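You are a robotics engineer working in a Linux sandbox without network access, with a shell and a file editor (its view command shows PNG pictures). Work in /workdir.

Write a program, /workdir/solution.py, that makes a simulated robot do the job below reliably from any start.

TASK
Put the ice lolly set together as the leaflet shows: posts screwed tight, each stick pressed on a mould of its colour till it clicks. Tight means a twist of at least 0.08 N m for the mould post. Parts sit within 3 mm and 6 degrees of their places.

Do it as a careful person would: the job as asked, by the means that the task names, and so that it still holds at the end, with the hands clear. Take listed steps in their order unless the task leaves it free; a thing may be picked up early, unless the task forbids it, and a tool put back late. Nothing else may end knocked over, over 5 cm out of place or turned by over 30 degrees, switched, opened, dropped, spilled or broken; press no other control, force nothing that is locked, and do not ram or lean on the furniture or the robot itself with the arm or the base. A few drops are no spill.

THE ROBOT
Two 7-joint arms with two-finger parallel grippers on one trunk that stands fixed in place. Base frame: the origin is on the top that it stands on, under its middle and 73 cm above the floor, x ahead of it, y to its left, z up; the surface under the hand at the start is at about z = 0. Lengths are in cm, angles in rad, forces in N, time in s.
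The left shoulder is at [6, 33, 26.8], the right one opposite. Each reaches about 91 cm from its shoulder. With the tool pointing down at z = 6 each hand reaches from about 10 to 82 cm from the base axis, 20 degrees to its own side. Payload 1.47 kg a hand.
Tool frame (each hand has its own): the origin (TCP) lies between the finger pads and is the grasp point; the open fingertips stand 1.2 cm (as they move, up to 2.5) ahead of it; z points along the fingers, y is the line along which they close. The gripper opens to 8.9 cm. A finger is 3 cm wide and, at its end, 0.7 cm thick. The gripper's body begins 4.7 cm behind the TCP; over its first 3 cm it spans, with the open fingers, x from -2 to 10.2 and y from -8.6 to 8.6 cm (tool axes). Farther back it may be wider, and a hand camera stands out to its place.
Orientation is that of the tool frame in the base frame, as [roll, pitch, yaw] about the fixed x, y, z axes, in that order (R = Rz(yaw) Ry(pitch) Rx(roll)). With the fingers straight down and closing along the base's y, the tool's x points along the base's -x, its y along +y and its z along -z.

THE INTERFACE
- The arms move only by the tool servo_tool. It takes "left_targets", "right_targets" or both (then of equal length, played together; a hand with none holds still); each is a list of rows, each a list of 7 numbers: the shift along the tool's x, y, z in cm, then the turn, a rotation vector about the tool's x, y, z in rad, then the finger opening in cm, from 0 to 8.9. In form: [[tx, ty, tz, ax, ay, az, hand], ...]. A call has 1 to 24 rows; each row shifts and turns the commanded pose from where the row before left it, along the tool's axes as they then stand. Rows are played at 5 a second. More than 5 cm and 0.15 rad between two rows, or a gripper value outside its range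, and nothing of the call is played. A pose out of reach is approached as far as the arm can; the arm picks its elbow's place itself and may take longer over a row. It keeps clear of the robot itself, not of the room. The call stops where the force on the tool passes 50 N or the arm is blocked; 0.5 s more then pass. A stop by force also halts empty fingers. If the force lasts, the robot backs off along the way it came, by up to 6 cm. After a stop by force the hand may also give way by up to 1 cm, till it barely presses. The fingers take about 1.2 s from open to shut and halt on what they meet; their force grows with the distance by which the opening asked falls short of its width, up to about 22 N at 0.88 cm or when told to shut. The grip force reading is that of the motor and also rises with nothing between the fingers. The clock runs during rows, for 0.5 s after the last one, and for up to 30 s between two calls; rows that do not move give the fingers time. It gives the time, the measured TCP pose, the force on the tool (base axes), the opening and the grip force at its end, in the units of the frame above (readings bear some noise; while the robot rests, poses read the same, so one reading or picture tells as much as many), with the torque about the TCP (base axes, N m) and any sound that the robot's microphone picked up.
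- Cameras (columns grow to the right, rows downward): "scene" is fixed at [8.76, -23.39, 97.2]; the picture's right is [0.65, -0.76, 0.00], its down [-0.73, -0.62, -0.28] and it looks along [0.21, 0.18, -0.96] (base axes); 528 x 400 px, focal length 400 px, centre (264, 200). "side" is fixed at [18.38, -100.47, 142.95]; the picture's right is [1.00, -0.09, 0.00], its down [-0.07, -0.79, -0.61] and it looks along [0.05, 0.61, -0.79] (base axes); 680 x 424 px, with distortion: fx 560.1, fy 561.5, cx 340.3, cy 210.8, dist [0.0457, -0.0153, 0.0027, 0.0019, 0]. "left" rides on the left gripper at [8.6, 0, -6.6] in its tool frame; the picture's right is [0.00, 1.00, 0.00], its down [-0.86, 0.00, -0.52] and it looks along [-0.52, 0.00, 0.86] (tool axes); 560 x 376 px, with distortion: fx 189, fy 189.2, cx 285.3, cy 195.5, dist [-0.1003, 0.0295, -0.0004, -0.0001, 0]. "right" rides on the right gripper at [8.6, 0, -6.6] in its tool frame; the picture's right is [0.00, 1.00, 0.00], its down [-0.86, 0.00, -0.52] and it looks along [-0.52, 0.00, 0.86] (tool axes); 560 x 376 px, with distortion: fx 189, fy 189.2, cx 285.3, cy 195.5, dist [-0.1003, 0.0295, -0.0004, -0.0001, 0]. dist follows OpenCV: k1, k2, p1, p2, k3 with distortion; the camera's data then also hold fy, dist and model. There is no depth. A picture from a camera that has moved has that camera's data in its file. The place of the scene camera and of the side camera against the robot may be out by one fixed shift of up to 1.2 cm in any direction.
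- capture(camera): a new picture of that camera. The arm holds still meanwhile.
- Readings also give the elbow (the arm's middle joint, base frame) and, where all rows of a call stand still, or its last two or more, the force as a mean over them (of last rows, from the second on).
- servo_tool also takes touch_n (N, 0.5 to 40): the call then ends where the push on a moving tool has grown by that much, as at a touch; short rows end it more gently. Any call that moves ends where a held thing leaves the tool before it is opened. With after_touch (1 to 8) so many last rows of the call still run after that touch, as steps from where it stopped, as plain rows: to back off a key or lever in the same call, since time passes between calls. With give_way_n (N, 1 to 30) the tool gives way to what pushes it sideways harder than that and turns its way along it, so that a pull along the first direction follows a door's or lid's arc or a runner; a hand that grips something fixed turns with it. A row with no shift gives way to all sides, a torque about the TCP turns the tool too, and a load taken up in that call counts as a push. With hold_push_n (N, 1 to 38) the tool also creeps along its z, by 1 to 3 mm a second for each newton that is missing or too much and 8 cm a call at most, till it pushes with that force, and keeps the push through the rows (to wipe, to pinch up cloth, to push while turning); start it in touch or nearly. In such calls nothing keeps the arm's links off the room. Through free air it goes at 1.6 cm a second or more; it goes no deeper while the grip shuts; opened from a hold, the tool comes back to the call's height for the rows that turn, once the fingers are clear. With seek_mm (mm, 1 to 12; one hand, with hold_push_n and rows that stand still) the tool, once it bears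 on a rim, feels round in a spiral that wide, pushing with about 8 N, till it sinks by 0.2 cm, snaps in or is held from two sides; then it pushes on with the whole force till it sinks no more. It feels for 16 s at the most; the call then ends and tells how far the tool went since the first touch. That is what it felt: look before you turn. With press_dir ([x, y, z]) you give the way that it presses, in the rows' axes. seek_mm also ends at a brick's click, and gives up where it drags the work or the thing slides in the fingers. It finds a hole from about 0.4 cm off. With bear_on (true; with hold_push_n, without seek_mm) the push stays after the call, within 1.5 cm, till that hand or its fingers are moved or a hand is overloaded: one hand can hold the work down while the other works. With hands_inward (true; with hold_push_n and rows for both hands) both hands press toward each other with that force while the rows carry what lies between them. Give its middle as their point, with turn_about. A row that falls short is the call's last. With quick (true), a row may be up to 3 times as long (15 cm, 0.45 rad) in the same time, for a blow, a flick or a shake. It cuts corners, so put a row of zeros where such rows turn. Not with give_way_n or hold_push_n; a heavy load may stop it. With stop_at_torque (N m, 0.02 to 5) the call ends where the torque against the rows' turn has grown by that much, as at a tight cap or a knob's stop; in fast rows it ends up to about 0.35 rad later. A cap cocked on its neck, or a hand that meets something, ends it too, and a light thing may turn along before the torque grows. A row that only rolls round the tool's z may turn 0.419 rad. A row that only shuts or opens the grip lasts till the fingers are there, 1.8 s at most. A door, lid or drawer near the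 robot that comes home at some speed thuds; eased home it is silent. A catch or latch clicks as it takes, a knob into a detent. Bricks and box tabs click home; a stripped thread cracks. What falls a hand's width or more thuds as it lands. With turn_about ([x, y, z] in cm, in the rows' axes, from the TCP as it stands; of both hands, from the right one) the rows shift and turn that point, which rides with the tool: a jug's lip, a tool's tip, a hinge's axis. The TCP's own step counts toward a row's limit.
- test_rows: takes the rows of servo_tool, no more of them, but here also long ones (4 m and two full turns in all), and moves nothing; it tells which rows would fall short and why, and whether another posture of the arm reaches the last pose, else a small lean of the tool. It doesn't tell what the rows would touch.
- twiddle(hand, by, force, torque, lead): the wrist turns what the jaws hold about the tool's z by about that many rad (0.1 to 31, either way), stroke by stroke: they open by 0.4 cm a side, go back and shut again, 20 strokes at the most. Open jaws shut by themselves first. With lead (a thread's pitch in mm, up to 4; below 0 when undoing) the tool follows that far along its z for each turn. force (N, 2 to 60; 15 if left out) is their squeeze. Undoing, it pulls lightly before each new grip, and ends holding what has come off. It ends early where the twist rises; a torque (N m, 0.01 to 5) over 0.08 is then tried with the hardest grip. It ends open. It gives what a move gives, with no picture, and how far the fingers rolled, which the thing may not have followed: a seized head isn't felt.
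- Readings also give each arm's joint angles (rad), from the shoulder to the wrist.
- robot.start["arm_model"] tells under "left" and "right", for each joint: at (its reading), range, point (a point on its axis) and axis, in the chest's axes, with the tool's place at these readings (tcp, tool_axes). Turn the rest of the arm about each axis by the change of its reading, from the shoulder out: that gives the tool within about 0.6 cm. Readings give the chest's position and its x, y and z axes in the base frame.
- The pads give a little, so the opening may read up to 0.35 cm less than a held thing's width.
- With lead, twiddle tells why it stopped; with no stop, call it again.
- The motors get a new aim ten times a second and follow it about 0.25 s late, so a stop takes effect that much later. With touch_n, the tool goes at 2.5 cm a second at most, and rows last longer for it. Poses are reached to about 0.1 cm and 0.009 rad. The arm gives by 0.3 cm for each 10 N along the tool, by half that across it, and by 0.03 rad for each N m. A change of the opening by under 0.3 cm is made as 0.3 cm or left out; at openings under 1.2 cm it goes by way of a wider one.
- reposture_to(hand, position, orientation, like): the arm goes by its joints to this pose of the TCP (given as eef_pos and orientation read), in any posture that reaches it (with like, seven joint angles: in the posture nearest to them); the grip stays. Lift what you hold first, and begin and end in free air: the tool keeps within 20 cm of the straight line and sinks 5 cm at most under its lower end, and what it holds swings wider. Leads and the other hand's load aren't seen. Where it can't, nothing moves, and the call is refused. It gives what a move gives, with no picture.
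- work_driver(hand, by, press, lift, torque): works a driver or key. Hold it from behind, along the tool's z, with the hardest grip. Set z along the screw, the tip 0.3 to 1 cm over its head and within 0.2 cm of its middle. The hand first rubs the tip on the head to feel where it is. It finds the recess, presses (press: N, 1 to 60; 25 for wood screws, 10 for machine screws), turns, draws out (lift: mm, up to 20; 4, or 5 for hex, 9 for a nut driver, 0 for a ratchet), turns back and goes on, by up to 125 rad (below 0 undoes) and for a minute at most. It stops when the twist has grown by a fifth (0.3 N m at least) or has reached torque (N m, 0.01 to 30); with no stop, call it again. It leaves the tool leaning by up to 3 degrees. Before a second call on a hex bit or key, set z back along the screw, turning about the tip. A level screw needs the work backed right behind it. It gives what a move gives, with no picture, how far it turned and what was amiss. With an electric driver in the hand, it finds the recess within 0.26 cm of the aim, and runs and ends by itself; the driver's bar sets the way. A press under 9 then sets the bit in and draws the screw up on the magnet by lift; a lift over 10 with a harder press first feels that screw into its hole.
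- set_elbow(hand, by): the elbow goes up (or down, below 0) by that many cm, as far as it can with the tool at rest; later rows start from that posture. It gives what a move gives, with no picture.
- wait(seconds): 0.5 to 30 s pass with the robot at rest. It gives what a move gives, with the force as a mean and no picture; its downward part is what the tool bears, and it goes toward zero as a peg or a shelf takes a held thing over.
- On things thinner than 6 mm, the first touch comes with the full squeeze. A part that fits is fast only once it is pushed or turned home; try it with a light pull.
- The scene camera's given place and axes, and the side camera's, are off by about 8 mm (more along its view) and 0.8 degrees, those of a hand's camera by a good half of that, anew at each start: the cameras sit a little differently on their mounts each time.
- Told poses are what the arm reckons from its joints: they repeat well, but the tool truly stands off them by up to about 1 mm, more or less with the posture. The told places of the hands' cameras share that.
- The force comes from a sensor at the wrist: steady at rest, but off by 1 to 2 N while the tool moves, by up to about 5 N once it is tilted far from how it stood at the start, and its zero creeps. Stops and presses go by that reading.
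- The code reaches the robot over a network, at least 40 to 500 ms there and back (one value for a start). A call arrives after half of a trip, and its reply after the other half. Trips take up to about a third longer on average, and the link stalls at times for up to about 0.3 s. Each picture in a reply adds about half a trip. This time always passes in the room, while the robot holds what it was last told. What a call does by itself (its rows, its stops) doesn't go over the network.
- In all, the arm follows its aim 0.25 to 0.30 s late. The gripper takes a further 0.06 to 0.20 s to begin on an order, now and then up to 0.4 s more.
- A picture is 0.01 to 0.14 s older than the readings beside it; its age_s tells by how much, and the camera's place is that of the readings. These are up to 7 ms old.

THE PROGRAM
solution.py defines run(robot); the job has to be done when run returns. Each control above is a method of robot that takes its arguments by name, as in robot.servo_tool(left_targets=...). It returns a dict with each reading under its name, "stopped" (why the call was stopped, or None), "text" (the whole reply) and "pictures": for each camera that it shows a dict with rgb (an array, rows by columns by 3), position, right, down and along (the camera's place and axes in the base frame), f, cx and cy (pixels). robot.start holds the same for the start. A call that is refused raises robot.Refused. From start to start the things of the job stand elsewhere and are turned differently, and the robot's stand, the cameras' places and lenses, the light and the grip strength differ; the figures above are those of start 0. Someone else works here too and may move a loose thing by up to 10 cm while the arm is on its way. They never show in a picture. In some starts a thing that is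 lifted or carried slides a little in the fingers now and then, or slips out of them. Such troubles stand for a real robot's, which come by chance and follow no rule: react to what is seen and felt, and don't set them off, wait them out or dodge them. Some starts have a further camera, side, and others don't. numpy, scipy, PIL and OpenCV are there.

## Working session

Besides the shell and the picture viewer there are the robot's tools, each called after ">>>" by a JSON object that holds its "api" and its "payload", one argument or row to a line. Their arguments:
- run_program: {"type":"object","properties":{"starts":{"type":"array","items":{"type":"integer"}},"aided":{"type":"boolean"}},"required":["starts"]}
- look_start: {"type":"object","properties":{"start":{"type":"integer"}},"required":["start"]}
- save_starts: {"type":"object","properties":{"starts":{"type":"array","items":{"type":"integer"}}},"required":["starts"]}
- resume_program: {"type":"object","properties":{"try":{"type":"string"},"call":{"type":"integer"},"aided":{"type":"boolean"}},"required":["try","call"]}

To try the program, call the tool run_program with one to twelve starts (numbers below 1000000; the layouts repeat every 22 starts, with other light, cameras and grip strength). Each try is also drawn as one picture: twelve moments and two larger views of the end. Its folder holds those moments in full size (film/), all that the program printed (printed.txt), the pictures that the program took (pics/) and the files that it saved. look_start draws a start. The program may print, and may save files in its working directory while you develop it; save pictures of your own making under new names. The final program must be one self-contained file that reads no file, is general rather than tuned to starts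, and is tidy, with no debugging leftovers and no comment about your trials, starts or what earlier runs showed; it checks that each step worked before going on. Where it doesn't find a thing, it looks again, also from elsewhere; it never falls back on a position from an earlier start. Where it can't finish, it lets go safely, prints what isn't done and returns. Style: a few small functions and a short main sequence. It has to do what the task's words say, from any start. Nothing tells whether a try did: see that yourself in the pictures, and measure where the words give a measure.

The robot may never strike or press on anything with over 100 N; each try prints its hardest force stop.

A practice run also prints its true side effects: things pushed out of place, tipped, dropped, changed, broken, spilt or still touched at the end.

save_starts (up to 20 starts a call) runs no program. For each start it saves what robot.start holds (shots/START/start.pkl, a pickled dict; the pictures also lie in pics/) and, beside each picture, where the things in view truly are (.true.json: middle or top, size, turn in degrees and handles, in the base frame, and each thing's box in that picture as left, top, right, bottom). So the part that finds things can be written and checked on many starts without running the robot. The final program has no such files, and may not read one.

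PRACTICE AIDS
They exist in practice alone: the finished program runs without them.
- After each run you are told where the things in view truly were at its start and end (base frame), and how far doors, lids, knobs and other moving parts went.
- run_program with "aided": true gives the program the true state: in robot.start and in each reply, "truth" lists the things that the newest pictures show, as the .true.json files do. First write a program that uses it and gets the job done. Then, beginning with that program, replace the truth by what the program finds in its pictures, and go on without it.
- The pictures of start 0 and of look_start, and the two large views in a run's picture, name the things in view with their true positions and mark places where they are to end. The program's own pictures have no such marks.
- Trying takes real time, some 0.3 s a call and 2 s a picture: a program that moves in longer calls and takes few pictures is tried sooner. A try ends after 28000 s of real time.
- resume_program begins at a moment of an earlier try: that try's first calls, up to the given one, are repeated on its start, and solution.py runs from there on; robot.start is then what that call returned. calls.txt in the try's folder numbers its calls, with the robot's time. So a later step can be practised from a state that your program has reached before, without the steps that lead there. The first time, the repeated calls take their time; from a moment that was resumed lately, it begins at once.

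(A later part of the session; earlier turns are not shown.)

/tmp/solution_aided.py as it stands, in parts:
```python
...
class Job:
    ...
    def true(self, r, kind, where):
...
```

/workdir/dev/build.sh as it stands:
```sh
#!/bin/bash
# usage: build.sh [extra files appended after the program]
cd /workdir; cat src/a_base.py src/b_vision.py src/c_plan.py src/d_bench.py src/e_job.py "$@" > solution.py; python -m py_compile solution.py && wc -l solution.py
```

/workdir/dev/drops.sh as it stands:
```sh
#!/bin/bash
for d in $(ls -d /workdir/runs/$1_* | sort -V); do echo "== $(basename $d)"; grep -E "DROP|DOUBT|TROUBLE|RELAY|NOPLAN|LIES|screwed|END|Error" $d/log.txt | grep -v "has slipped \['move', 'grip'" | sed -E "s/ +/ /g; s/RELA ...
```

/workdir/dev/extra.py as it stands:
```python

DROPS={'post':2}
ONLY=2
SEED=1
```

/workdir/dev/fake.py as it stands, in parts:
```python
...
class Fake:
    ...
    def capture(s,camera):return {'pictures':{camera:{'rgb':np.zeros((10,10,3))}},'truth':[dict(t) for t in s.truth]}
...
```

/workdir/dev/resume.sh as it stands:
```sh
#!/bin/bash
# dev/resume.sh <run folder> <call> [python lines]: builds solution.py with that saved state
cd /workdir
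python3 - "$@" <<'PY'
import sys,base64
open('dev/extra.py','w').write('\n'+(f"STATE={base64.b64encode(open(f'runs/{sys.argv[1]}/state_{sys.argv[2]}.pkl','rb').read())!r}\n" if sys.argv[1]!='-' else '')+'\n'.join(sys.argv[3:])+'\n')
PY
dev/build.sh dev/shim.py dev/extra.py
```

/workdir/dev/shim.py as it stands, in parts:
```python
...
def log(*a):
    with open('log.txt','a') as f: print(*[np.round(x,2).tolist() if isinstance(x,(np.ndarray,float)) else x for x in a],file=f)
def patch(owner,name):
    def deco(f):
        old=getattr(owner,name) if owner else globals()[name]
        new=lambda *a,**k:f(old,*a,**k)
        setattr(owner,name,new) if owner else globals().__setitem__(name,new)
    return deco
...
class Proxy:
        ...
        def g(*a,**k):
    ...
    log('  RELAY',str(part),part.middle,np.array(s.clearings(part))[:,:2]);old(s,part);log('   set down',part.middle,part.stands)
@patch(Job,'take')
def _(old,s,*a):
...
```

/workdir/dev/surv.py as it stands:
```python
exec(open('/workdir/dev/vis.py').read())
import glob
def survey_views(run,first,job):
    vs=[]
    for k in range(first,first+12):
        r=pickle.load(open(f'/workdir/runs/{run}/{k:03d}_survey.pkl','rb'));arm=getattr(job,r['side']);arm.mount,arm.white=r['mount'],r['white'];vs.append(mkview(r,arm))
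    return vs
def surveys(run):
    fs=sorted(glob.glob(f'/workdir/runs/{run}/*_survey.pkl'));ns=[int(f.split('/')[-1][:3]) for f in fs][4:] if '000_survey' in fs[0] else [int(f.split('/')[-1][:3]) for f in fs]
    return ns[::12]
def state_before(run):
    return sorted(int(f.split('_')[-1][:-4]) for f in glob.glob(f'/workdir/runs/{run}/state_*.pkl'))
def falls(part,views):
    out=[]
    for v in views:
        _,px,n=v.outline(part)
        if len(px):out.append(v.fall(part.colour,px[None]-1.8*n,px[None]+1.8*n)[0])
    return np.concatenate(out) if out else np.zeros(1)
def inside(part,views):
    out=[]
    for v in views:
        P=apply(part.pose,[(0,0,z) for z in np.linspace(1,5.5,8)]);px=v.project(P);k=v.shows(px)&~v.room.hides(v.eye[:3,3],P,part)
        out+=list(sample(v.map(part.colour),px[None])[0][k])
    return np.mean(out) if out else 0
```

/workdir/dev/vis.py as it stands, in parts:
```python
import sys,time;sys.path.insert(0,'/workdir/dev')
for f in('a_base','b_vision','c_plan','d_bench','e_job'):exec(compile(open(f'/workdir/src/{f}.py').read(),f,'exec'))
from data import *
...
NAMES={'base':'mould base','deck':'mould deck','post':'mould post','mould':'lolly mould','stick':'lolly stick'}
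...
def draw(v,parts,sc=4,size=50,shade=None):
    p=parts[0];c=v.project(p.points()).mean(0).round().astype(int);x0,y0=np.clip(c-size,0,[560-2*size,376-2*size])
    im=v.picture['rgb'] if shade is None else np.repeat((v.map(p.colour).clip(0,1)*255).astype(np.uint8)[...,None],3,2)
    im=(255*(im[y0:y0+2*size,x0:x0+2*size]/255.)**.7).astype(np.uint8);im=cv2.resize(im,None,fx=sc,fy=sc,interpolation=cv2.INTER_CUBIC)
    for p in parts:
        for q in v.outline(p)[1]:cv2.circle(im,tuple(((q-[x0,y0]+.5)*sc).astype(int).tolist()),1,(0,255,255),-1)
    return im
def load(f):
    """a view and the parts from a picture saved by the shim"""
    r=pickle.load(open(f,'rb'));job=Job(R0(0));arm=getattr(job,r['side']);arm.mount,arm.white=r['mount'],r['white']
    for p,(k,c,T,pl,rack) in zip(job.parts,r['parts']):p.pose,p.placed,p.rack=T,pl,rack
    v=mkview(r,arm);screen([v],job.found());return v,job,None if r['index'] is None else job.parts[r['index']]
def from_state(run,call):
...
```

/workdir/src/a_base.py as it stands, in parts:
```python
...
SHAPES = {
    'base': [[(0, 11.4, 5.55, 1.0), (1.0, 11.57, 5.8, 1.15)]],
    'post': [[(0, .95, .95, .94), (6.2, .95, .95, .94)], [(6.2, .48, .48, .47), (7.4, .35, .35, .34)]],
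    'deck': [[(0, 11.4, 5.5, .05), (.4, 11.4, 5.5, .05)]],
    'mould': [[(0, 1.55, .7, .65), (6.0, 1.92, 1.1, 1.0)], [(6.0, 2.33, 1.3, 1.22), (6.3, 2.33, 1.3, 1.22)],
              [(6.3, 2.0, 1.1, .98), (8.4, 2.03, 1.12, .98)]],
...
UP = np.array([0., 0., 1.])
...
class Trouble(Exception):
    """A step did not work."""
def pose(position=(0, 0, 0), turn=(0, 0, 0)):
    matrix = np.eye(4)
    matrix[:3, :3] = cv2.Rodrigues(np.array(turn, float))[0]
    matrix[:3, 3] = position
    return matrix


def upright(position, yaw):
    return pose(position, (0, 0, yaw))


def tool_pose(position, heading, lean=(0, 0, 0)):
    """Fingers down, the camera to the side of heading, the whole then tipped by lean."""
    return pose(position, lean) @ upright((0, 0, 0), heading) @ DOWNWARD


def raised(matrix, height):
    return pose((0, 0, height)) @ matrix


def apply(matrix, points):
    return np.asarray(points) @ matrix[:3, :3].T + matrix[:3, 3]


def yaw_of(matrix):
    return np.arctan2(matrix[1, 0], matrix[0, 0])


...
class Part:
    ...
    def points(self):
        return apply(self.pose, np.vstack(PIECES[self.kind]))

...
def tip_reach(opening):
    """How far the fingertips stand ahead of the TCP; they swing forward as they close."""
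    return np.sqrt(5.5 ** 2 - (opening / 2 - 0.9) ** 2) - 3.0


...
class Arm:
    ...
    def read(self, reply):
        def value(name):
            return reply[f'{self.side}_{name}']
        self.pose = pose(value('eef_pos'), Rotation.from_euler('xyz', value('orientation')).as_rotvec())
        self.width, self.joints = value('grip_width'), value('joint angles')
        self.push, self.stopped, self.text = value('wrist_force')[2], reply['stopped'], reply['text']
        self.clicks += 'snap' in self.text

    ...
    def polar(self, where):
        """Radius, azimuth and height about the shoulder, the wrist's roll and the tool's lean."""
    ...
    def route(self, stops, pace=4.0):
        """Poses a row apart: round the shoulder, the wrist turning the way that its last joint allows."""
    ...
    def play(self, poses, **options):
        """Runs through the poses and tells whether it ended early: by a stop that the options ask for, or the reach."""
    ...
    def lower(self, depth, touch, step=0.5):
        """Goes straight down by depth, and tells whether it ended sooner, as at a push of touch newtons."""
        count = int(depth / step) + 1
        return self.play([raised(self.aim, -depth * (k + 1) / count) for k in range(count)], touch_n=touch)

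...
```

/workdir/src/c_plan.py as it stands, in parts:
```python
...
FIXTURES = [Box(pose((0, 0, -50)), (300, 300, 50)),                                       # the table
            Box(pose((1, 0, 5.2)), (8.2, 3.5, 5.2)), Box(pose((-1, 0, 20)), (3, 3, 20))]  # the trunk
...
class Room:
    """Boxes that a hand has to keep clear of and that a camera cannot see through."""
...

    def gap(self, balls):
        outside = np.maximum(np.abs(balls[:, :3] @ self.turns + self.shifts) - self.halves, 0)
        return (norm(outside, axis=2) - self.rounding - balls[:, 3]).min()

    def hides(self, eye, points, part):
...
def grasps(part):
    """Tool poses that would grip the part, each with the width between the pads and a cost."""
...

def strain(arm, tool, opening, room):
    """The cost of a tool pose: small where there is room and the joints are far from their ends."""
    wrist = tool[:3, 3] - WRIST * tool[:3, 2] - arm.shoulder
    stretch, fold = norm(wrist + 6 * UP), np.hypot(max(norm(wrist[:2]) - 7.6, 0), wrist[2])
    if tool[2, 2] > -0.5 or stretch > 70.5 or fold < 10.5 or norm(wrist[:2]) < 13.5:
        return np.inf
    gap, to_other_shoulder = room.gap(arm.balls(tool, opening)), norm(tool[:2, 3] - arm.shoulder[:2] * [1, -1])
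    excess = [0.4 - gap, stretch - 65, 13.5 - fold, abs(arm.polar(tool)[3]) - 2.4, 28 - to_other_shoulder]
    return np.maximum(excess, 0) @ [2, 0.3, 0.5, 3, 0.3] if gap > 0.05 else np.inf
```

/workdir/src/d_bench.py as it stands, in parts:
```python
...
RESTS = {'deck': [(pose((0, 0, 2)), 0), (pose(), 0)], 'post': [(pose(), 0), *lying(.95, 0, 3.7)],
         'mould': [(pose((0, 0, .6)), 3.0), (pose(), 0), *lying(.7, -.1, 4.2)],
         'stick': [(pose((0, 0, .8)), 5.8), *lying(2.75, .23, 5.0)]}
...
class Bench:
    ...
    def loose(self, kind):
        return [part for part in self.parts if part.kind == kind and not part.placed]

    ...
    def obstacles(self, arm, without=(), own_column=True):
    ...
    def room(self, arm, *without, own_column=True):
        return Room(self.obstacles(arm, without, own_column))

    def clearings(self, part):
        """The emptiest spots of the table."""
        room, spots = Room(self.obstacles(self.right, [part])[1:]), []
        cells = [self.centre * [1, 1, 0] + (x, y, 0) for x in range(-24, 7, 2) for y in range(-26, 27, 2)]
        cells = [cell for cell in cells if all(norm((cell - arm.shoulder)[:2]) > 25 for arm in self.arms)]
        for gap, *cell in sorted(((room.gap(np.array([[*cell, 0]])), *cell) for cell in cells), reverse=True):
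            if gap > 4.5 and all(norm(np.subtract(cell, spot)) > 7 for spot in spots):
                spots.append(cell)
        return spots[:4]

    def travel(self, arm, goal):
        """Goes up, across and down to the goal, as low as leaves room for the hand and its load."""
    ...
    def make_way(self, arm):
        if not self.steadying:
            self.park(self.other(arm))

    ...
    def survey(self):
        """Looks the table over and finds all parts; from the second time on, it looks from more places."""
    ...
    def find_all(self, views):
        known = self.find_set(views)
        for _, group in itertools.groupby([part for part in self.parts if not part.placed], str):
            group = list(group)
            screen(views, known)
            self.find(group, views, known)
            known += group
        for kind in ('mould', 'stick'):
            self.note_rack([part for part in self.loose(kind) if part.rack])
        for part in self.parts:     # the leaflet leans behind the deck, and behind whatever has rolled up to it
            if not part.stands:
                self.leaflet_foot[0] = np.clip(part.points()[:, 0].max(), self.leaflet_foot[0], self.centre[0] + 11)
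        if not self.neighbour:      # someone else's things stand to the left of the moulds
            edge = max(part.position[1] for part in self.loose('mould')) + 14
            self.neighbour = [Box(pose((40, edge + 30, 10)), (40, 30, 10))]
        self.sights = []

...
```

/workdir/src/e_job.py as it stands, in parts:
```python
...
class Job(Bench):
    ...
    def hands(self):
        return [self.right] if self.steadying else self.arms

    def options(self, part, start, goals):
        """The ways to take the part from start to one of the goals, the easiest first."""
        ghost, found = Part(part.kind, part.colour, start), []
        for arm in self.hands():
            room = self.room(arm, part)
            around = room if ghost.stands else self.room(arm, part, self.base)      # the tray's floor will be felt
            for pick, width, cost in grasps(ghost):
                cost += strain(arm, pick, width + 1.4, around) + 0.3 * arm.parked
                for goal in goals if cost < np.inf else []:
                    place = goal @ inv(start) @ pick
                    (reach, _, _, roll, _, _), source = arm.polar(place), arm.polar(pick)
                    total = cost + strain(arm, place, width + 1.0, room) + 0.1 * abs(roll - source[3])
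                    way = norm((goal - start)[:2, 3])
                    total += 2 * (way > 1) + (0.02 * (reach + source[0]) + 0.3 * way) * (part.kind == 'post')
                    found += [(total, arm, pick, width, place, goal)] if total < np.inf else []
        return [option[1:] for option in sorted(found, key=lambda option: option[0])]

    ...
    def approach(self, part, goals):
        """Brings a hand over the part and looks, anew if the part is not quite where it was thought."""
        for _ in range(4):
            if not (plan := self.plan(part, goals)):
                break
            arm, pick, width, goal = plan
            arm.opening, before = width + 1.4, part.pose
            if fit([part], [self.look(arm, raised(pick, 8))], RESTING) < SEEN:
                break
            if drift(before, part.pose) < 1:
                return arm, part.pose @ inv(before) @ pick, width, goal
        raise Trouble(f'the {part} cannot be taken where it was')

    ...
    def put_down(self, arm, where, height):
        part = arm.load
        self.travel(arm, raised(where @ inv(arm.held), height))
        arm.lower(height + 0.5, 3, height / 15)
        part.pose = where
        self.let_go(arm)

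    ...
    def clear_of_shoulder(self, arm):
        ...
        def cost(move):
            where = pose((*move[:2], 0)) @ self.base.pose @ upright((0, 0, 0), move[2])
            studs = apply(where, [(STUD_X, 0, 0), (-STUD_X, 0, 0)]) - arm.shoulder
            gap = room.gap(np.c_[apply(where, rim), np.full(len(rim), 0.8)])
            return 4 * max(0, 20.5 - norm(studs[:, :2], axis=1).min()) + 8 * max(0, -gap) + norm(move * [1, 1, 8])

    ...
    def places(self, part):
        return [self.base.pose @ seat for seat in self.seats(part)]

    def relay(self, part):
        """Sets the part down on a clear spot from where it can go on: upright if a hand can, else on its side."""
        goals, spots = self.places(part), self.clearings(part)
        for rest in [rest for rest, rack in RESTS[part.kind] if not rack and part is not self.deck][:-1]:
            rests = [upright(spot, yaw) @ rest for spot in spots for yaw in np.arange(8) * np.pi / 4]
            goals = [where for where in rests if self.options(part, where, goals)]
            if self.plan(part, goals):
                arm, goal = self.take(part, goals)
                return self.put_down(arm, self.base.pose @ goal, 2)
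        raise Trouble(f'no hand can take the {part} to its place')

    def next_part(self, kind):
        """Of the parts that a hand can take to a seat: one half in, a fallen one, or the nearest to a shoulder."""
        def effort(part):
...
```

View /workdir/v/a.png

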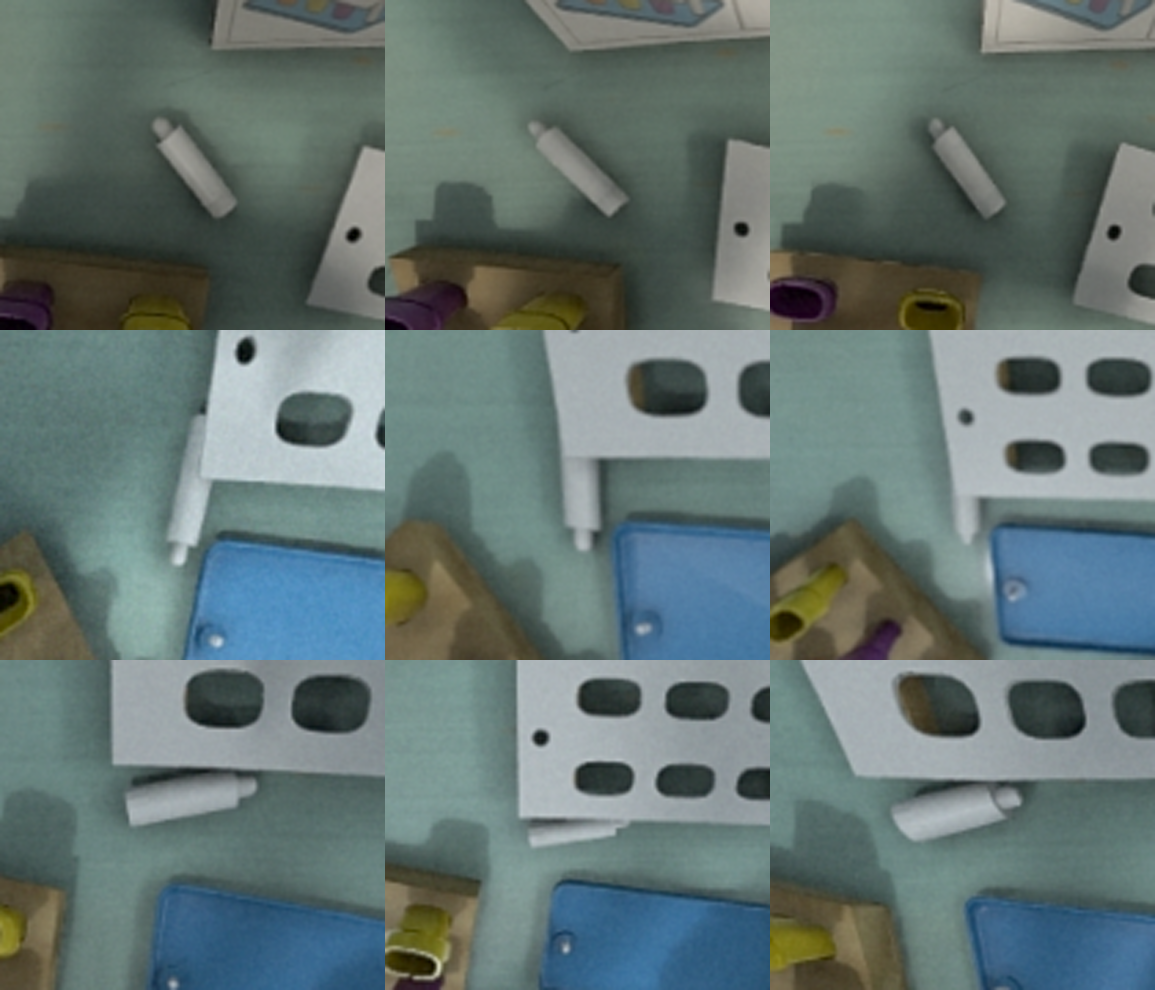

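```bash
cd /workdir; cat > dev/s9.py <<'EOF'
exec(open('/workdir/dev/surv.py').read())
import collections
for run in ('049_start68','049_start71','049_start74'):
    job=from_state(run,state_before(run)[1]);p=[p for p in job.loose('post') if not p.stands][0]
    print(run,p.middle,'leaflet',job.leaflet_foot,'centre',job.centre,'nb',job.neighbour[0].pose[1,3]-30)
    for arm in job.arms:
        boxes=job.obstacles(arm,(p,job.base));res=[]
        for pick,width,cost in grasps(p):
            balls=arm.balls(pick,width+1.4);g=[Room([b]).gap(balls) for b in boxes];k=int(np.argmin(g))
            res.append((round(g[k],2),width,round(np.degrees(np.arccos(-pick[2,2]))),str(boxes[k].owner) if boxes[k].owner else tuple(boxes[k].pose[:3,3].round().tolist()),round(float(strain(arm,pick,width+1.4,Room(FIXTURES[:1]))),1)))
        res=[r for r in res if r[-1]<np.inf]
        print(' ',arm.side,len(res),*sorted(res,key=lambda r:-r[0])[:5],sep='\n      ')
EOF
python dev/s9.py | sed 's/np.float64//g'; python - <<'EOF'
import json,glob
t=json.load(open(glob.glob('/workdir/shots/2/pics/*scene*.true.json')[0]));print(t if isinstance(t,dict) and 0 else [ (x['name'],x.get('centre')) for x in (t['things'] if isinstance(t,dict) and 'things' in t else t) if 'lolly' not in x['name']])
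EOF
```

```text
049_start68 [45.1  19.46  0.91] leaflet [48.15 -1.35  0.  ] centre [38.99 -1.26  1.98] nb 46.08238595472156
 
      left
      29
      ((-0.26), 7.4, 31, 'yellow mould', 0.0)
      ((-0.31), 7.4, 31, (63.0, -1.0, 10.0), 0.0)
      ((-0.35), 7.4, 29, (63.0, -1.0, 10.0), 0.6)
      ((-0.35), 1.9, 15, (63.0, -1.0, 10.0), 0.4)
      ((-0.35), 1.9, 1, (63.0, -1.0, 10.0), 0.5)
 
      right
      23
      ((-0.26), 7.4, 31, 'yellow mould', 1.4)
      ((-0.31), 7.4, 31, (63.0, -1.0, 10.0), 1.4)
      ((-0.35), 7.4, 29, (63.0, -1.0, 10.0), 0.0)
      ((-0.35), 1.9, 1, (63.0, -1.0, 10.0), 2.9)
      ((-0.35), 7.4, 1, (63.0, -1.0, 10.0), 0.3)
049_start71 [35.16 -8.22  0.89] leaflet [ 49.6 -20.    0. ] centre [ 41.43 -19.46   1.99] nb 24.911922494042066
 
      left
      29
      ((0.19), 1.9, 33, (0.0, 0.0, -50.0), 0.4)
      ((0.15), 1.9, 16, (0.0, 0.0, -50.0), 0.5)
      ((0.07), 1.9, 2, (0.0, 0.0, -50.0), 0.7)
      ((0.07), 1.9, 2, (0.0, 0.0, -50.0), 0.7)
      ((-0.12), 1.9, 16, 'orange mould', 0.5)
 
      right
      29
      ((0.19), 1.9, 33, (0.0, 0.0, -50.0), 0.4)
      ((0.15), 1.9, 16, (0.0, 0.0, -50.0), 0.5)
      ((0.07), 1.9, 2, (0.0, 0.0, -50.0), 0.7)
      ((0.07), 1.9, 2, (0.0, 0.0, -50.0), 0.7)
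      ((-0.12), 1.9, 16, 'orange mould', 0.5)
049_start74 [ 36.88 -23.87   1.03] leaflet [ 50.74 -31.26   0.  ] centre [ 43.39 -30.99   1.98] nb 13.04441037291614
 
      left
      20
      ((-0.32), 7.4, 30, 'white deck', 0.0)
      ((-0.32), 7.4, 30, 'white deck', 0.0)
      ((-0.35), 7.4, 30, 'white deck', 0.0)
      ((-0.35), 7.4, 30, 'white deck', 0.0)
      ((-0.35), 7.4, 30, 'white deck', 0.0)
 
      right
      29
      ((-0.32), 7.4, 30, 'white deck', 0.9)
      ((-0.32), 7.4, 30, 'white deck', 2.8)
      ((-0.35), 7.4, 30, 'white deck', 0.6)
      ((-0.35), 7.4, 30, 'white deck', 0.3)
      ((-0.35), 7.4, 30, 'white deck', 2.5)
[('mould base', [22.7, -0.8, 1.0]), ('mould deck', [39.0, -1.4, 2.2]), ('mould post', [42.2, 15.1, 3.7]), ('mould post', [47.3, -19.0, 3.7])]
```

```bash
cd /workdir; grep -E "plan|gripped|TROUBLE|set down|RELAY" runs/049_start78/log.txt | cut -c1-170; echo; grep -h -A2 " plan grey post .* 7.4 " runs/04[89]*/log.txt | cut -c1-150 | head -20; for r in 71 74 68; do grep -E "^t |DROP" runs/049_start$r/log.txt | head -4; done
```

```text
  plan grey post right 1.9 [42.43, 0.46, 6.5, 0.3, -0.0, -0.0] [19.35, 0.52, 7.33, 0.31, 0.0, 0.0]
   gripped 1.89
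   TROUBLE 130.2 the grey post has slipped ['move', 'grip', 'play', 'servo']
  RELAY grey post [33.1, -22.59, 1.95] [[35.55, -55.19], [39.55, -7.19], [31.55, -49.19], [43.55, -55.19]]
  plan grey post right 7.4 [28.35, 0.35, 2.88, 0.92, -0.06, -0.24] [42.45, 0.64, 1.92, 1.72, 0.0, -0.0]
   gripped 7.43
   TROUBLE 219.3 the grey post has slipped ['travel', 'move', 'play', 'servo']
  RELAY grey post [36.84, -9.92, 1.06] [[35.55, -55.19], [39.55, -7.19], [43.55, -55.19], [31.55, -49.19]]
  plan grey post right 1.9 [41.17, 0.6, 3.06, 2.59, -0.05, 0.79] [43.59, 0.69, 6.82, 0.88, -0.79, 0.0]
   gripped 1.89
   TROUBLE 304.6 the grey post has slipped ['travel', 'move', 'play', 'servo']
  RELAY grey post [37.25, -9.91, 1.01] [[35.55, -55.19], [39.55, -7.19], [43.55, -55.19], [31.55, -49.19]]
  plan grey post left 1.9 [54.74, -0.9, 3.11, -2.21, -0.04, 0.57] [52.61, -0.92, 6.58, -1.44, 0.72, -0.72]
   gripped 1.89
   set down [39.55, -7.19, 3.7] True
  plan grey post right 1.9 [42.33, 0.66, 6.5, 1.7, -0.0, -0.0] [20.07, 0.49, 7.32, 1.37, 0.0, -0.0]
   gripped 1.89
  plan grey post right 1.9 [38.12, -0.36, 6.5, 1.1, -0.0, 0.0] [25.39, -0.36, 7.34, 1.18, -0.0, -0.0]
   gripped 1.89
   TROUBLE 562.9 the grey post has slipped ['move', 'grip', 'play', 'servo']
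  RELAY grey post [34.04, -40.88, 1.82] [[37.55, -55.19], [39.55, -7.19], [41.55, -49.19], [33.55, -49.19]]
  plan grey post right 1.9 [27.01, -0.19, 3.56, -0.88, -0.77, -0.41] [33.01, -0.58, 6.71, -0.99, 0.79, -0.0]
   gripped 1.89
   set down [33.55, -49.19, 3.7] True
  plan grey post right 1.9 [31.95, -0.53, 6.5, -1.56, -0.0, 0.0] [25.52, -0.36, 7.33, -1.96, 0.0, 0.0]
  plan grey post right 1.9 [31.53, -0.56, 6.5, -1.5, 0.0, -0.0] [25.52, -0.36, 7.33, -1.96, 0.0, 0.0]
   gripped 1.89

  plan grey post right 7.4 [34.43, 0.07, 2.04, 0.48, 0.0, 0.0] [37.05, 0.06, 1.89, -0.06, 0.0, -0.0]
   fit approach 43 q 1.08 d 0.05 e [-0.11, 0.04, 0.11, 0.0, 90.0]
   gripped 7.37
--
  plan grey post right 7.4 [28.35, 0.35, 2.88, 0.92, -0.06, -0.24] [42.45, 0.64, 1.92, 1.72, 0.0, -0.0]
   fit approach 26 q 0.96 d 0.41 e [-0.03, 0.01, 0.05, 0.0, 73.0]
   gripped 7.43
t 65.7 post call 33
   DROP grey post 0.52 [30.6, -9.16, 10.23]
t 141.8 post call 84
t 221.4 post call 130
t 90.5 post call 43
   DROP grey post 0.73 [26.52, -22.95, 11.02]
t 154.4 post call 91
t 212.4 post call 119
t 68.0 post call 35
   DROP grey post 0.35 [32.01, 10.31, 11.07]
t 133.0 post call 83
t 183.0 post call 111
```

```bash
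cd /workdir; grep -n -E " (21[0-9]|29[6-9]|30[0-5])\.[0-9]" runs/049_start78/calls.txt | cut -c1-260; ls runs/049_start78/*approach*
```

```text
97:97 213.2 s servo_tool
98:98 215.5 s servo_tool
99:99 216.8 s servo_tool
100:100 219.3 s servo_tool
140:140 301.4 s servo_tool
141:141 303.1 s servo_tool
142:142 304.6 s servo_tool
runs/049_start78/013_approach.pkl
runs/049_start78/026_approach.pkl
runs/049_start78/039_approach.pkl
runs/049_start78/052_approach.pkl
runs/049_start78/053_approach.pkl
runs/049_start78/056_approach.pkl
runs/049_start78/069_approach.pkl
runs/049_start78/070_approach.pkl
runs/049_start78/071_approach.pkl
```

```bash
cd /workdir; cat > dev/s10.py <<'EOF'
exec(open('/workdir/dev/surv.py').read())
import sys
ims=[]
for f in sys.argv[1:]:
    v,job,p=load('/workdir/runs/'+f);ims.append(draw(v,[p],3,60));print([(t['centre'],t['yaw'],t['tilt']) for t in v.r['truth'] if t['name']==NAMES[p.kind]],p.middle,p.pose[:3,2])
cv2.imwrite('/workdir/v/a.png',np.hstack(ims)[...,::-1])
EOF
python dev/s10.py 049_start78/026_approach.pkl 049_start78/039_approach.pkl 049_start78/053_approach.pkl
```

```text
[([33.1, -22.6, 1.9], -112.0, 73), ([41.7, -46.2, 3.7], 59.0, 0)] [ 33.1  -22.59   1.95] [ 0.93 -0.29  0.24]
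[([36.9, -9.9, 1.0], -86.0, 90), ([41.7, -46.2, 3.7], 59.0, 0)] [36.84 -9.92  1.06] [ 1.    0.06 -0.01]
[([39.7, -7.1, 3.7], -50.0, 0), ([41.7, -46.2, 3.7], 59.0, 0)] [39.55 -7.19  3.7 ] [-0.  0.  1.]
```

View /workdir/v/a.png

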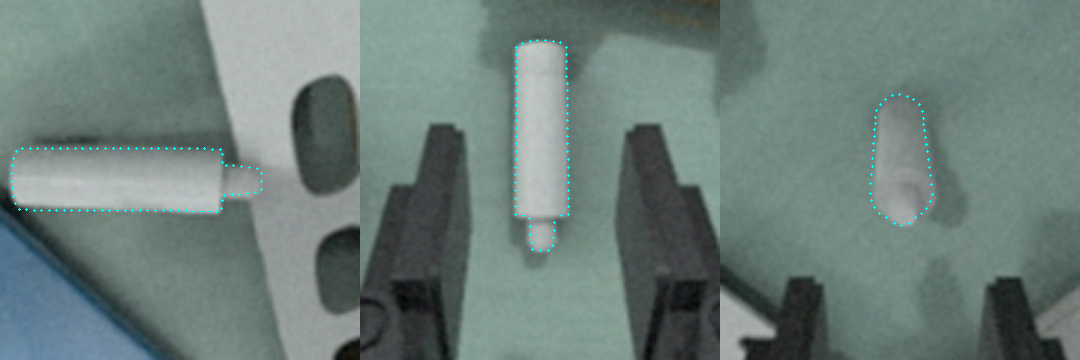

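```bash
cd /workdir; cp -r src old/src_049; python - <<'EOF'
import re
def sub(f,a,b,n=1):
    s=open(f'src/{f}.py').read();assert s.count(a)>=1,(f,a);open(f'src/{f}.py','w').write(s.replace(a,b) if n==0 else s.replace(a,b,n))
sub('c_plan','''    def gap(self, balls):
        outside = np.maximum(np.abs(balls[:, :3] @ self.turns + self.shifts) - self.halves, 0)
        return (norm(outside, axis=2) - self.rounding - balls[:, 3]).min()
''','''    def gaps(self, centres, radii=0):
        outside = np.maximum(np.abs(centres @ self.turns + self.shifts) - self.halves, 0)
        return (norm(outside, axis=2) - self.rounding).min(0) - radii

    def gap(self, balls):
        return self.gaps(balls[:, :3], balls[:, 3]).min()
''')
sub('c_plan','''def strain(arm, tool''','''def core(part):
    """Points along the part's axis."""
    return apply(part.pose, np.outer(np.linspace(0.5, SHAPES[part.kind][-1][-1][0] - 0.5, 8), UP))


def strain(arm, tool''')
sub('d_bench',"np.clip(part.points()[:, 0].max(), self.leaflet_foot[0], self.centre[0] + 11)","np.clip(part.points()[:, 0].max() + 2, self.leaflet_foot[0], self.centre[0] + 13)")
sub('d_bench',"for gap, *cell in sorted(((room.gap(np.array([[*cell, 0]])), *cell) for cell in cells), reverse=True):","for gap, *cell in sorted(np.c_[room.gaps(np.array(cells)), cells].tolist(), reverse=True):")
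sub('e_job',"gap = room.gap(np.c_[apply(where, rim), np.full(len(rim), 0.8)])","gap = room.gaps(apply(where, rim), 0.8).min()")
sub('e_job','''            for pick, width, cost in grasps(ghost):
                cost += strain(arm, pick, width + 1.4, around) + 0.3 * arm.parked
''','''            covered = not ghost.stands and around.gaps(core(ghost) + 1.3 * UP).min() < 0.6
            for pick, width, cost in [] if covered else grasps(ghost):
                cost += strain(arm, pick, width + 1.4, around) + 0.3 * arm.parked
                if cost < np.inf and not ghost.stands and around.gap(arm.balls(raised(pick, 1.5), width + 1.4)) < 0:
                    continue
''')
sub('e_job','''                return self.put_down(arm, self.base.pose @ goal, 2)
        raise Trouble(f'no hand can take the {part} to its place')
''','''                return self.put_down(arm, self.base.pose @ goal, 2)
        if part.stands:
            raise Trouble(f'no hand can take the {part} to its place')
        self.draw_out(part)
''')
sub('e_job','''    def relay(self, part):''','''    def draw_out(self, part):
        """Rests the shut fingertips on a lying part that no grip can reach, and draws it to where there is room."""
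        line, around = core(part), Room(self.obstacles(self.right, [part])[1:])

        def freedom(shift):
            tightest = min(around.gaps(line + share * shift).min() for share in (0.3, 0.6, 1))
            return np.minimum(around.gaps(line + shift + UP), 4).mean() + 10 * min(tightest - 0.7, 0)

        headings = np.arange(12) * np.pi / 6
        shift = max((apply(upright((0, 0, 0), way), (length, 0, 0)) for way in headings for length in (3, 5)), key=freedom)
        ways, rooms = [], {arm: self.room(arm, part) for arm in self.hands()}
        for arm, k, heading, aside in itertools.product(self.hands(), range(1, 6), headings, (0, 0.7, -0.7)):
            touch = tool_pose(line[k] + 0.9 * UP, heading) @ pose((aside, 0, -tip_reach(0)))
            cost = sum(strain(arm, at, 0, rooms[arm]) for at in (touch, pose(shift) @ touch))
            ways.append((cost + abs(aside) + 0.2 * abs(k - 3), arm, touch))
        cost, arm, touch = min(ways, key=lambda way: way[0])
        if cost == np.inf:
            raise Trouble(f'no hand can get at the {part}')
        self.make_way(arm)
        arm.opening = 0
        self.travel(arm, raised(touch, 3))
        if arm.lower(3.6, 3, 0.25):
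            arm.play(arm.route([pose(shift - 0.08 * UP) @ arm.aim], 0.3))
        self.survey()

    def relay(self, part):''')
sub('e_job','''        for _ in range(4):
            parts = sorted(self.loose(kind), key=effort)''','''        for _ in range(6):
            parts = sorted(self.loose(kind), key=effort)''')
s=open('dev/shim.py').read()
s=s.replace("@patch(Job,'take')","""@patch(Job,'draw_out')
def _(old,s,part):
    log('  DRAW',str(part),part.middle);old(s,part)
@patch(Job,'take')""")
open('dev/shim.py','w').write(s)
EOF
sed -i 's/DROP|DOUBT|TROUBLE|RELAY/DROP|DRAW|DOUBT|TROUBLE|RELAY/' dev/drops.sh
cat > dev/s11.py <<'EOF'
exec(open('/workdir/dev/surv.py').read())
for run in ('049_start68','049_start71','049_start74'):
    job=from_state(run,state_before(run)[1]);p=[p for p in job.loose('post') if not p.stands][0];t=time.time()
    job.leaflet_foot[0]=np.clip(p.points()[:, 0].max() + 2, job.leaflet_foot[0], job.centre[0] + 13)
    goals=job.places(p)
    for rest in [rest for rest, rack in RESTS[p.kind] if not rack][:-1]:
        rests = [upright(spot, yaw) @ rest for spot in job.clearings(p) for yaw in np.arange(8) * np.pi / 4]
        goals = [where for where in rests if job.options(p, where, goals)];o=job.options(p,p.pose,goals)
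        print(run,len(goals),len(o),{x[2] for x in o},round(time.time()-t))
    job.make_way=lambda a:None;job.survey=lambda:None
    def tr(arm,goal):arm.aim=goal;print('  touch',arm.side,arm.polar(goal),goal[:3,3],np.degrees(yaw_of(goal)).round(),'post',p.middle,p.pose[:3,2])
    job.travel=tr
    for a in job.arms:a.lower=lambda *x:True;a.play=lambda poses,a=a:print('  shift',(poses[-1]-a.aim)[:3,3])
    job.draw_out(p);print(round(time.time()-t))
EOF
python dev/s11.py
```

```text
049_start68 24 4 {1.9} 2
049_start68 8 67 {1.9, 7.4} 3
  touch left [41.14 -0.34  7.24  0.34  0.   -0.  ] [44.75 19.17  7.24] 0.0 post [45.1  19.46  0.91] [ 0.77  0.64 -0.  ]
  shift [ 0.    5.   -0.08]
4
049_start71 24 0 set() 2
049_start71 16 0 set() 5
  touch left [50.19 -0.96  7.21 -0.61  0.   -0.  ] [34.71 -8.16  7.21] -90.0 post [35.16 -8.22  0.89] [-0.99  0.13 -0.03]
  shift [ 2.5   4.33 -0.08]
5
049_start74 32 0 set() 2
049_start74 21 0 set() 6
  touch left [64.28 -1.07  7.35 -0.5   0.   -0.  ] [ 36.81 -23.42   7.35] -90.0 post [ 36.88 -23.87   1.03] [ 0.16 -0.99  0.01]
  shift [-1.5   2.6  -0.08]
6
```

```bash
cd /workdir; dev/resume.sh 049_start71 84 "ONLY=1"
```

```text
1379 solution.py
```

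>>> {"api": "resume_program", "payload": {
  "try": "049_start71",
  "call": 84,
  "aided": true
}}

```text
start 71: the program ran to its end; ended at 2027 s after 925 calls; force stops 0; side effects: none; picture: runs/050_start71/film.png
truly, at the start (base frame, cm): mould base middle [26.5, -20.7, 1.0], turned -94.0 degrees; mould deck middle [41.3, -19.6, 2.2], turned -91.0 degrees; lolly mould middle [19.0, -2.9, 4.8], turned -60.0 degrees; lolly mould middle [19.7, 7.9, 4.8], turned -60.0 degrees; lolly mould middle [14.5, 4.9, 4.8], turned -60.0 degrees; lolly mould middle [29.4, 3.2, 4.8], turned -60.0 degrees; lolly mould middle [24.8, 10.9, 4.8], turned -60.0 degrees; lolly mould middle [24.2, 0.1, 4.8], turned -60.0 degrees; mould post middle [45.4, -4.1, 3.7], turned 61.0 degrees; mould post middle [38.8, -45.8, 3.7], turned 58.0 degrees; lolly stick middle [28.6, -41.6, 5.9], turned -86.0 degrees; lolly stick middle [23.3, -51.0, 5.9], turned -86.0 degrees; lolly stick middle [29.3, -50.6, 5.9], turned -86.0 degrees; lolly stick middle [16.7, -42.4, 5.9], turned -86.0 degrees; lolly stick middle [17.3, -51.4, 5.9], turned -86.0 degrees; lolly stick middle [22.6, -42.0, 5.9], turned -86.0 degrees
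truly, at the end (base frame, cm): mould base middle [27.3, -20.6, 1.0], turned -89.0 degrees; mould deck middle [41.5, -19.8, 2.2], turned -92.0 degrees; lolly mould middle [19.0, -2.9, 4.8], turned -60.0 degrees; lolly mould middle [19.7, 7.9, 4.8], turned -60.0 degrees; lolly mould middle [14.5, 4.9, 4.8], turned -60.0 degrees; lolly mould middle [29.4, 3.2, 4.8], turned -60.0 degrees; lolly mould middle [24.8, 10.9, 4.8], turned -60.0 degrees; lolly mould middle [24.2, 0.1, 4.8], turned -60.0 degrees; mould post middle [27.2, -10.7, 4.5], turned -81.0 degrees; mould post middle [38.8, -45.8, 3.7], turned 58.0 degrees; lolly stick middle [28.6, -41.6, 5.9], turned -86.0 degrees; lolly stick middle [23.3, -51.0, 5.9], turned -86.0 degrees; lolly stick middle [29.3, -50.6, 5.9], turned -86.0 degrees; lolly stick middle [16.7, -42.4, 5.9], turned -86.0 degrees; lolly stick middle [17.3, -51.4, 5.9], turned -86.0 degrees; lolly stick middle [22.6, -42.0, 5.9], turned -86.0 degrees
```

```bash
cd /workdir; dev/drops.sh 050 2500; head -40 runs/050_start71/log.txt | cut -c1-190
```

```text
== 050_start71
 RELAY| NOPLAN24| NOPLAN16| DRAW [35.16, -8.22, 0.89]| [35.16, -8.32, 1.02] -98 LIES| RELAY| NOPLAN24| NOPLAN16| DRAW [35.16, -8.32, 1.02]| [35.17, -8.28, 0.91] -97 LIES| RELAY| NOPLAN24| NOPLAN15| DRAW [35.17, -8.28, 0.91]| [35.25, -8.02, 0.92] -98 LIES| RELAY| NOPLAN24| NOPLAN16| DRAW [35.25, -8.02, 0.92]| [35.24, -8.01, 0.87] -98 LIES| RELAY| NOPLAN24| NOPLAN16| DRAW [35.24, -8.01, 0.87]| [35.26, -7.99, 0.9] -98 LIES| RELAY| NOPLAN24| NOPLAN15| DRAW [35.26, -7.99, 0.9]| [35.24, -8.01, 0.91] -98 LIES| TROUBLE 535.5 no hand can take a post to its place ['run', 'attempt', 'mount', 'next_part']| [35.23, -8.0, 0.91] -97 LIES| RELAY| NOPLAN24| NOPLAN16| DRAW [35.23, -8.0, 0.91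]| [35.44, -7.71, 0.88] -98 LIES| RELAY| NOPLAN24| NOPLAN15| DRAW [35.44, -7.71, 0.88]| [35.44, -7.73, 0.92] -98 LIES| RELAY| NOPLAN24| NOPLAN15| DRAW [35.44, -7.73, 0.92]| [35.44, -7.73, 0.92] -98 LIES| RELAY| NOPLAN24| NOPLAN15| DRAW [35.44, -7.73, 0.92]| [35.47, -7.72, 0.87] -98 LIES| RELAY| NOPLAN24| NOPLAN15| DRAW [35.47, -7.72, 0.87]| [35.43, -7.72, 0.86] -98 LIES| RELAY| NOPLAN24| NOPLAN15| DRAW [35.43, -7.72, 0.86]| [35.5, -7.27, 0.92] -98 LIES| TROUBLE 1001.2 no hand can take a post to its place ['run', 'attempt', 'mount', 'next_part']| [35.49, -7.29, 0.92] -98 LIES| RELAY| NOPLAN24| NOPLAN15| DRAW [35.49, -7.29, 0.92]| [35.47, -7.43, 0.86] -98 LIES| RELAY| NOPLAN24| NOPLAN15| DRAW [35.47, -7.43, 0.86]| [35.46, -7.44, 0.9] -98 LIES| RELAY| NOPLAN24| NOPLAN15| DRAW [35.46, -7.44, 0.9]| [35.47, -7.42, 0.89] -98 LIES| RELAY| NOPLAN24| NOPLAN15| DRAW [35.47, -7.42, 0.89]| [35.47, -7.41, 0.86] -98 LIES| RELAY| NOPLAN24| NOPLAN15| DRAW [35.47, -7.41, 0.86]| [35.53, -7.44, 0.89] -98 LIES| RELAY| NOPLAN24| NOPLAN15| DRAW [35.53, -7.44, 0.89]| [35.44, -7.43, 0.85] -98 LIES| TROUBLE 1474.6 no hand can take a post to its place ['run', 'attempt', 'mount', 'next_part']| [35.47, -7.44, 0.95] -98 LIES| RELAY| NOPLAN24| NOPLAN15| DRAW [35.47, -7.44, 0.95]| [35.53, -7.15, 0.89] -98 LIES| RELAY| NOPLAN24| NOPLAN15| DRAW [35.53, -7.15, 0.89]| [35.53, -7.04, 0.92] -98 LIES| RELAY| NOPLAN24| NOPLAN15| DRAW [35.53, -7.04, 0.92]| [35.53, -7.13, 0.9] -98 LIES| RELAY| NOPLAN24| NOPLAN15| DRAW [35.53, -7.13, 0.9]| [35.57, -6.85, 0.9] -98 LIES| RELAY| NOPLAN24| RELAY| TROUBLE 1883.5 no hand can take a post to its place ['run', 'attempt', 'mount', 'next_part']| screwed 18.91|END 2027.0 cpu 434.46
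t 0 post call 0
  RELAY grey post [35.16, -8.22, 0.89] [[41.43, 6.54], [41.43, -1.46], [39.43, -37.46]]
  NOPLAN grey post [38.83, -8.69, 0.98] 24
  NOPLAN grey post [38.83, -8.69, 0.98] 16
  DRAW grey post [35.16, -8.22, 0.89]
    reposture_to right [-0.948, -0.328, -0.003, 1.995, 0.002, 1.475, 0.298]
    reposture_to left [-0.925, -0.328, -0.019, 1.995, -0.007, 1.473, 0.723]
survey 200.3 cpu 10.37 pic 12
      grey post [35.16, -8.32, 1.02] -98 LIES
      grey post [38.69, -45.86, 3.7] 55 
   set down [35.16, -8.32, 1.02] False
  RELAY grey post [35.16, -8.32, 1.02] [[41.43, 6.54], [41.43, -1.46], [39.43, -37.46]]
  NOPLAN grey post [38.82, -8.81, 1.18] 24
  NOPLAN grey post [38.82, -8.81, 1.18] 16
  DRAW grey post [35.16, -8.32, 1.02]
survey 267.0 cpu 10.9 pic 24
      grey post [35.17, -8.28, 0.91] -97 LIES
      grey post [38.74, -45.86, 3.7] 36 
   set down [35.17, -8.28, 0.91] False
  RELAY grey post [35.17, -8.28, 0.91] [[41.43, 6.54], [41.43, -1.46], [39.43, -37.46]]
  NOPLAN grey post [38.84, -8.74, 1.02] 24
  NOPLAN grey post [38.84, -8.74, 1.02] 15
  DRAW grey post [35.17, -8.28, 0.91]
survey 334.7 cpu 10.31 pic 36
      grey post [35.25, -8.02, 0.92] -98 LIES
      grey post [38.7, -45.82, 3.7] 45 
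   set down [35.25, -8.02, 0.92] False
  RELAY grey post [35.25, -8.02, 0.92] [[41.43, 6.54], [41.43, -1.46], [39.43, -37.46]]
  NOPLAN grey post [38.91, -8.52, 0.99] 24
  NOPLAN grey post [38.91, -8.52, 0.99] 16
  DRAW grey post [35.25, -8.02, 0.92]
survey 401.2 cpu 10.12 pic 48
      grey post [35.24, -8.01, 0.87] -98 LIES
      grey post [38.72, -45.84, 3.7] 39 
   set down [35.24, -8.01, 0.87] False
  RELAY grey post [35.24, -8.01, 0.87] [[41.43, 6.54], [41.43, -1.46], [39.43, -37.46]]
  NOPLAN grey post [38.9, -8.49, 0.96] 24
  NOPLAN grey post [38.9, -8.49, 0.96] 16
  DRAW grey post [35.24, -8.01, 0.87]
    reposture_to right [-0.949, -0.328, -0.002, 1.993, -0.002, 1.475, 0.295]
```

```bash
cd /workdir; cat > v/x.py <<'EOF'
def T(arm):return [(t['centre'],t['yaw'],t['tilt']) for t in arm.robot.capture(camera=arm.side)['truth'] if t['name']=='mould post' and t['tilt']>20]
@patch(Arm,'play')
def _(old,s,poses,**k):
    names=[f.name for f in traceback.extract_stack() if f.name not in('_','<lambda>')]
    if names[-1]=='draw_out':
        log('  before',s.pose[:3,3],s.push,s.width,T(s))
        for i in range(0,len(poses),3):
            old(s,poses[i:i+3],**k);log('  drag',s.pose[:3,3],s.push,T(s))
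        raise Done
    return old(s,poses,**k)
EOF
dev/resume.sh 049_start71 84 "ONLY=1" "$(cat v/x.py)"
```

```text
1389 solution.py
```

>>> {"api": "resume_program", "payload": {
  "try": "049_start71",
  "call": 84,
  "aided": true
}}

```text
start 71: the program ran to its end; ended at 173 s after 19 calls; force stops 0; side effects: none; picture: runs/051_start71/film.png
truly, at the start (base frame, cm): mould base middle [26.5, -20.7, 1.0], turned -94.0 degrees; mould deck middle [41.3, -19.6, 2.2], turned -91.0 degrees; lolly mould middle [19.0, -2.9, 4.8], turned -60.0 degrees; lolly mould middle [19.7, 7.9, 4.8], turned -60.0 degrees; lolly mould middle [14.5, 4.9, 4.8], turned -60.0 degrees; lolly mould middle [29.4, 3.2, 4.8], turned -60.0 degrees; lolly mould middle [24.8, 10.9, 4.8], turned -60.0 degrees; lolly mould middle [24.2, 0.1, 4.8], turned -60.0 degrees; mould post middle [45.4, -4.1, 3.7], turned 61.0 degrees; mould post middle [38.8, -45.8, 3.7], turned 58.0 degrees; lolly stick middle [28.6, -41.6, 5.9], turned -86.0 degrees; lolly stick middle [23.3, -51.0, 5.9], turned -86.0 degrees; lolly stick middle [29.3, -50.6, 5.9], turned -86.0 degrees; lolly stick middle [16.7, -42.4, 5.9], turned -86.0 degrees; lolly stick middle [17.3, -51.4, 5.9], turned -86.0 degrees; lolly stick middle [22.6, -42.0, 5.9], turned -86.0 degrees
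truly, at the end (base frame, cm): mould base middle [26.5, -20.7, 1.0], turned -94.0 degrees; mould deck middle [41.4, -19.5, 2.2], turned -92.0 degrees; lolly mould middle [19.0, -2.9, 4.8], turned -60.0 degrees; lolly mould middle [19.7, 7.9, 4.8], turned -60.0 degrees; lolly mould middle [14.5, 4.9, 4.8], turned -60.0 degrees; lolly mould middle [29.4, 3.2, 4.8], turned -60.0 degrees; lolly mould middle [24.8, 10.9, 4.8], turned -60.0 degrees; lolly mould middle [24.2, 0.1, 4.8], turned -60.0 degrees; mould post middle [35.2, -8.2, 0.9], turned -98.0 degrees; mould post middle [38.8, -45.8, 3.7], turned 58.0 degrees; lolly stick middle [28.6, -41.6, 5.9], turned -86.0 degrees; lolly stick middle [23.3, -51.0, 5.9], turned -86.0 degrees; lolly stick middle [29.3, -50.6, 5.9], turned -86.0 degrees; lolly stick middle [16.7, -42.4, 5.9], turned -86.0 degrees; lolly stick middle [17.3, -51.4, 5.9], turned -86.0 degrees; lolly stick middle [22.6, -42.0, 5.9], turned -86.0 degrees
```

```bash
cd /workdir; cat runs/051_start71/log.txt | cut -c1-190
```

```text
t 0 post call 0
  RELAY grey post [35.16, -8.22, 0.89] [[41.43, 6.54], [41.43, -1.46], [39.43, -37.46]]
  NOPLAN grey post [38.83, -8.69, 0.98] 24
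  NOPLAN grey post [38.83, -8.69, 0.98] 16
  DRAW grey post [35.16, -8.22, 0.89]
    reposture_to right [-0.955, -0.328, 0.005, 1.995, -0.002, 1.473, 0.297]
  before [34.55, -8.31, 4.27] 0.4 0.0 [([35.2, -8.3, 0.9], -98.0, 90)]
  drag [35.07, -7.49, 4.29] 0.1 [([35.2, -8.2, 0.9], -98.0, 90)]
  drag [35.53, -6.69, 4.3] -0.2 [([35.2, -8.2, 0.9], -98.0, 90)]
  drag [35.97, -6.0, 4.26] 0.0 [([35.2, -8.2, 0.9], -98.0, 90)]
  drag [36.43, -5.18, 4.27] -0.2 [([35.2, -8.2, 0.9], -98.0, 90)]
  drag [36.79, -4.39, 4.25] -0.1 [([35.2, -8.2, 0.9], -98.0, 90)]
  drag [37.13, -3.89, 4.28] 0.2 [([35.2, -8.2, 0.9], -98.0, 90)]
END 172.8 cpu 5.74 ['white deck', 'orange mould', 'orange mould', 'yellow mould', 'yellow mould', 'purple mould', 'purple mould', 'orange stick', 'orange stick', 'yellow stick', 'yellow stic
```

```bash
cd /workdir; python - <<'EOF'
s=open('src/e_job.py').read()
s=s.replace("""            arm.play(arm.route([pose(shift - 0.08 * UP) @ arm.aim], 0.3))
""","""            arm.play([raised(arm.aim, -0.25)] * 2)
            arm.play(arm.route([pose(shift) @ arm.aim], 0.3))
""")
open('src/e_job.py','w').write(s)
s=open('v/x.py').read().replace("if names[-1]=='draw_out':","if names[-1]=='draw_out' and len(poses)>2:");open('v/x.py','w').write(s)
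EOF
dev/resume.sh 049_start71 84 "ONLY=1" "$(cat v/x.py)"
```

```text
1390 solution.py
```

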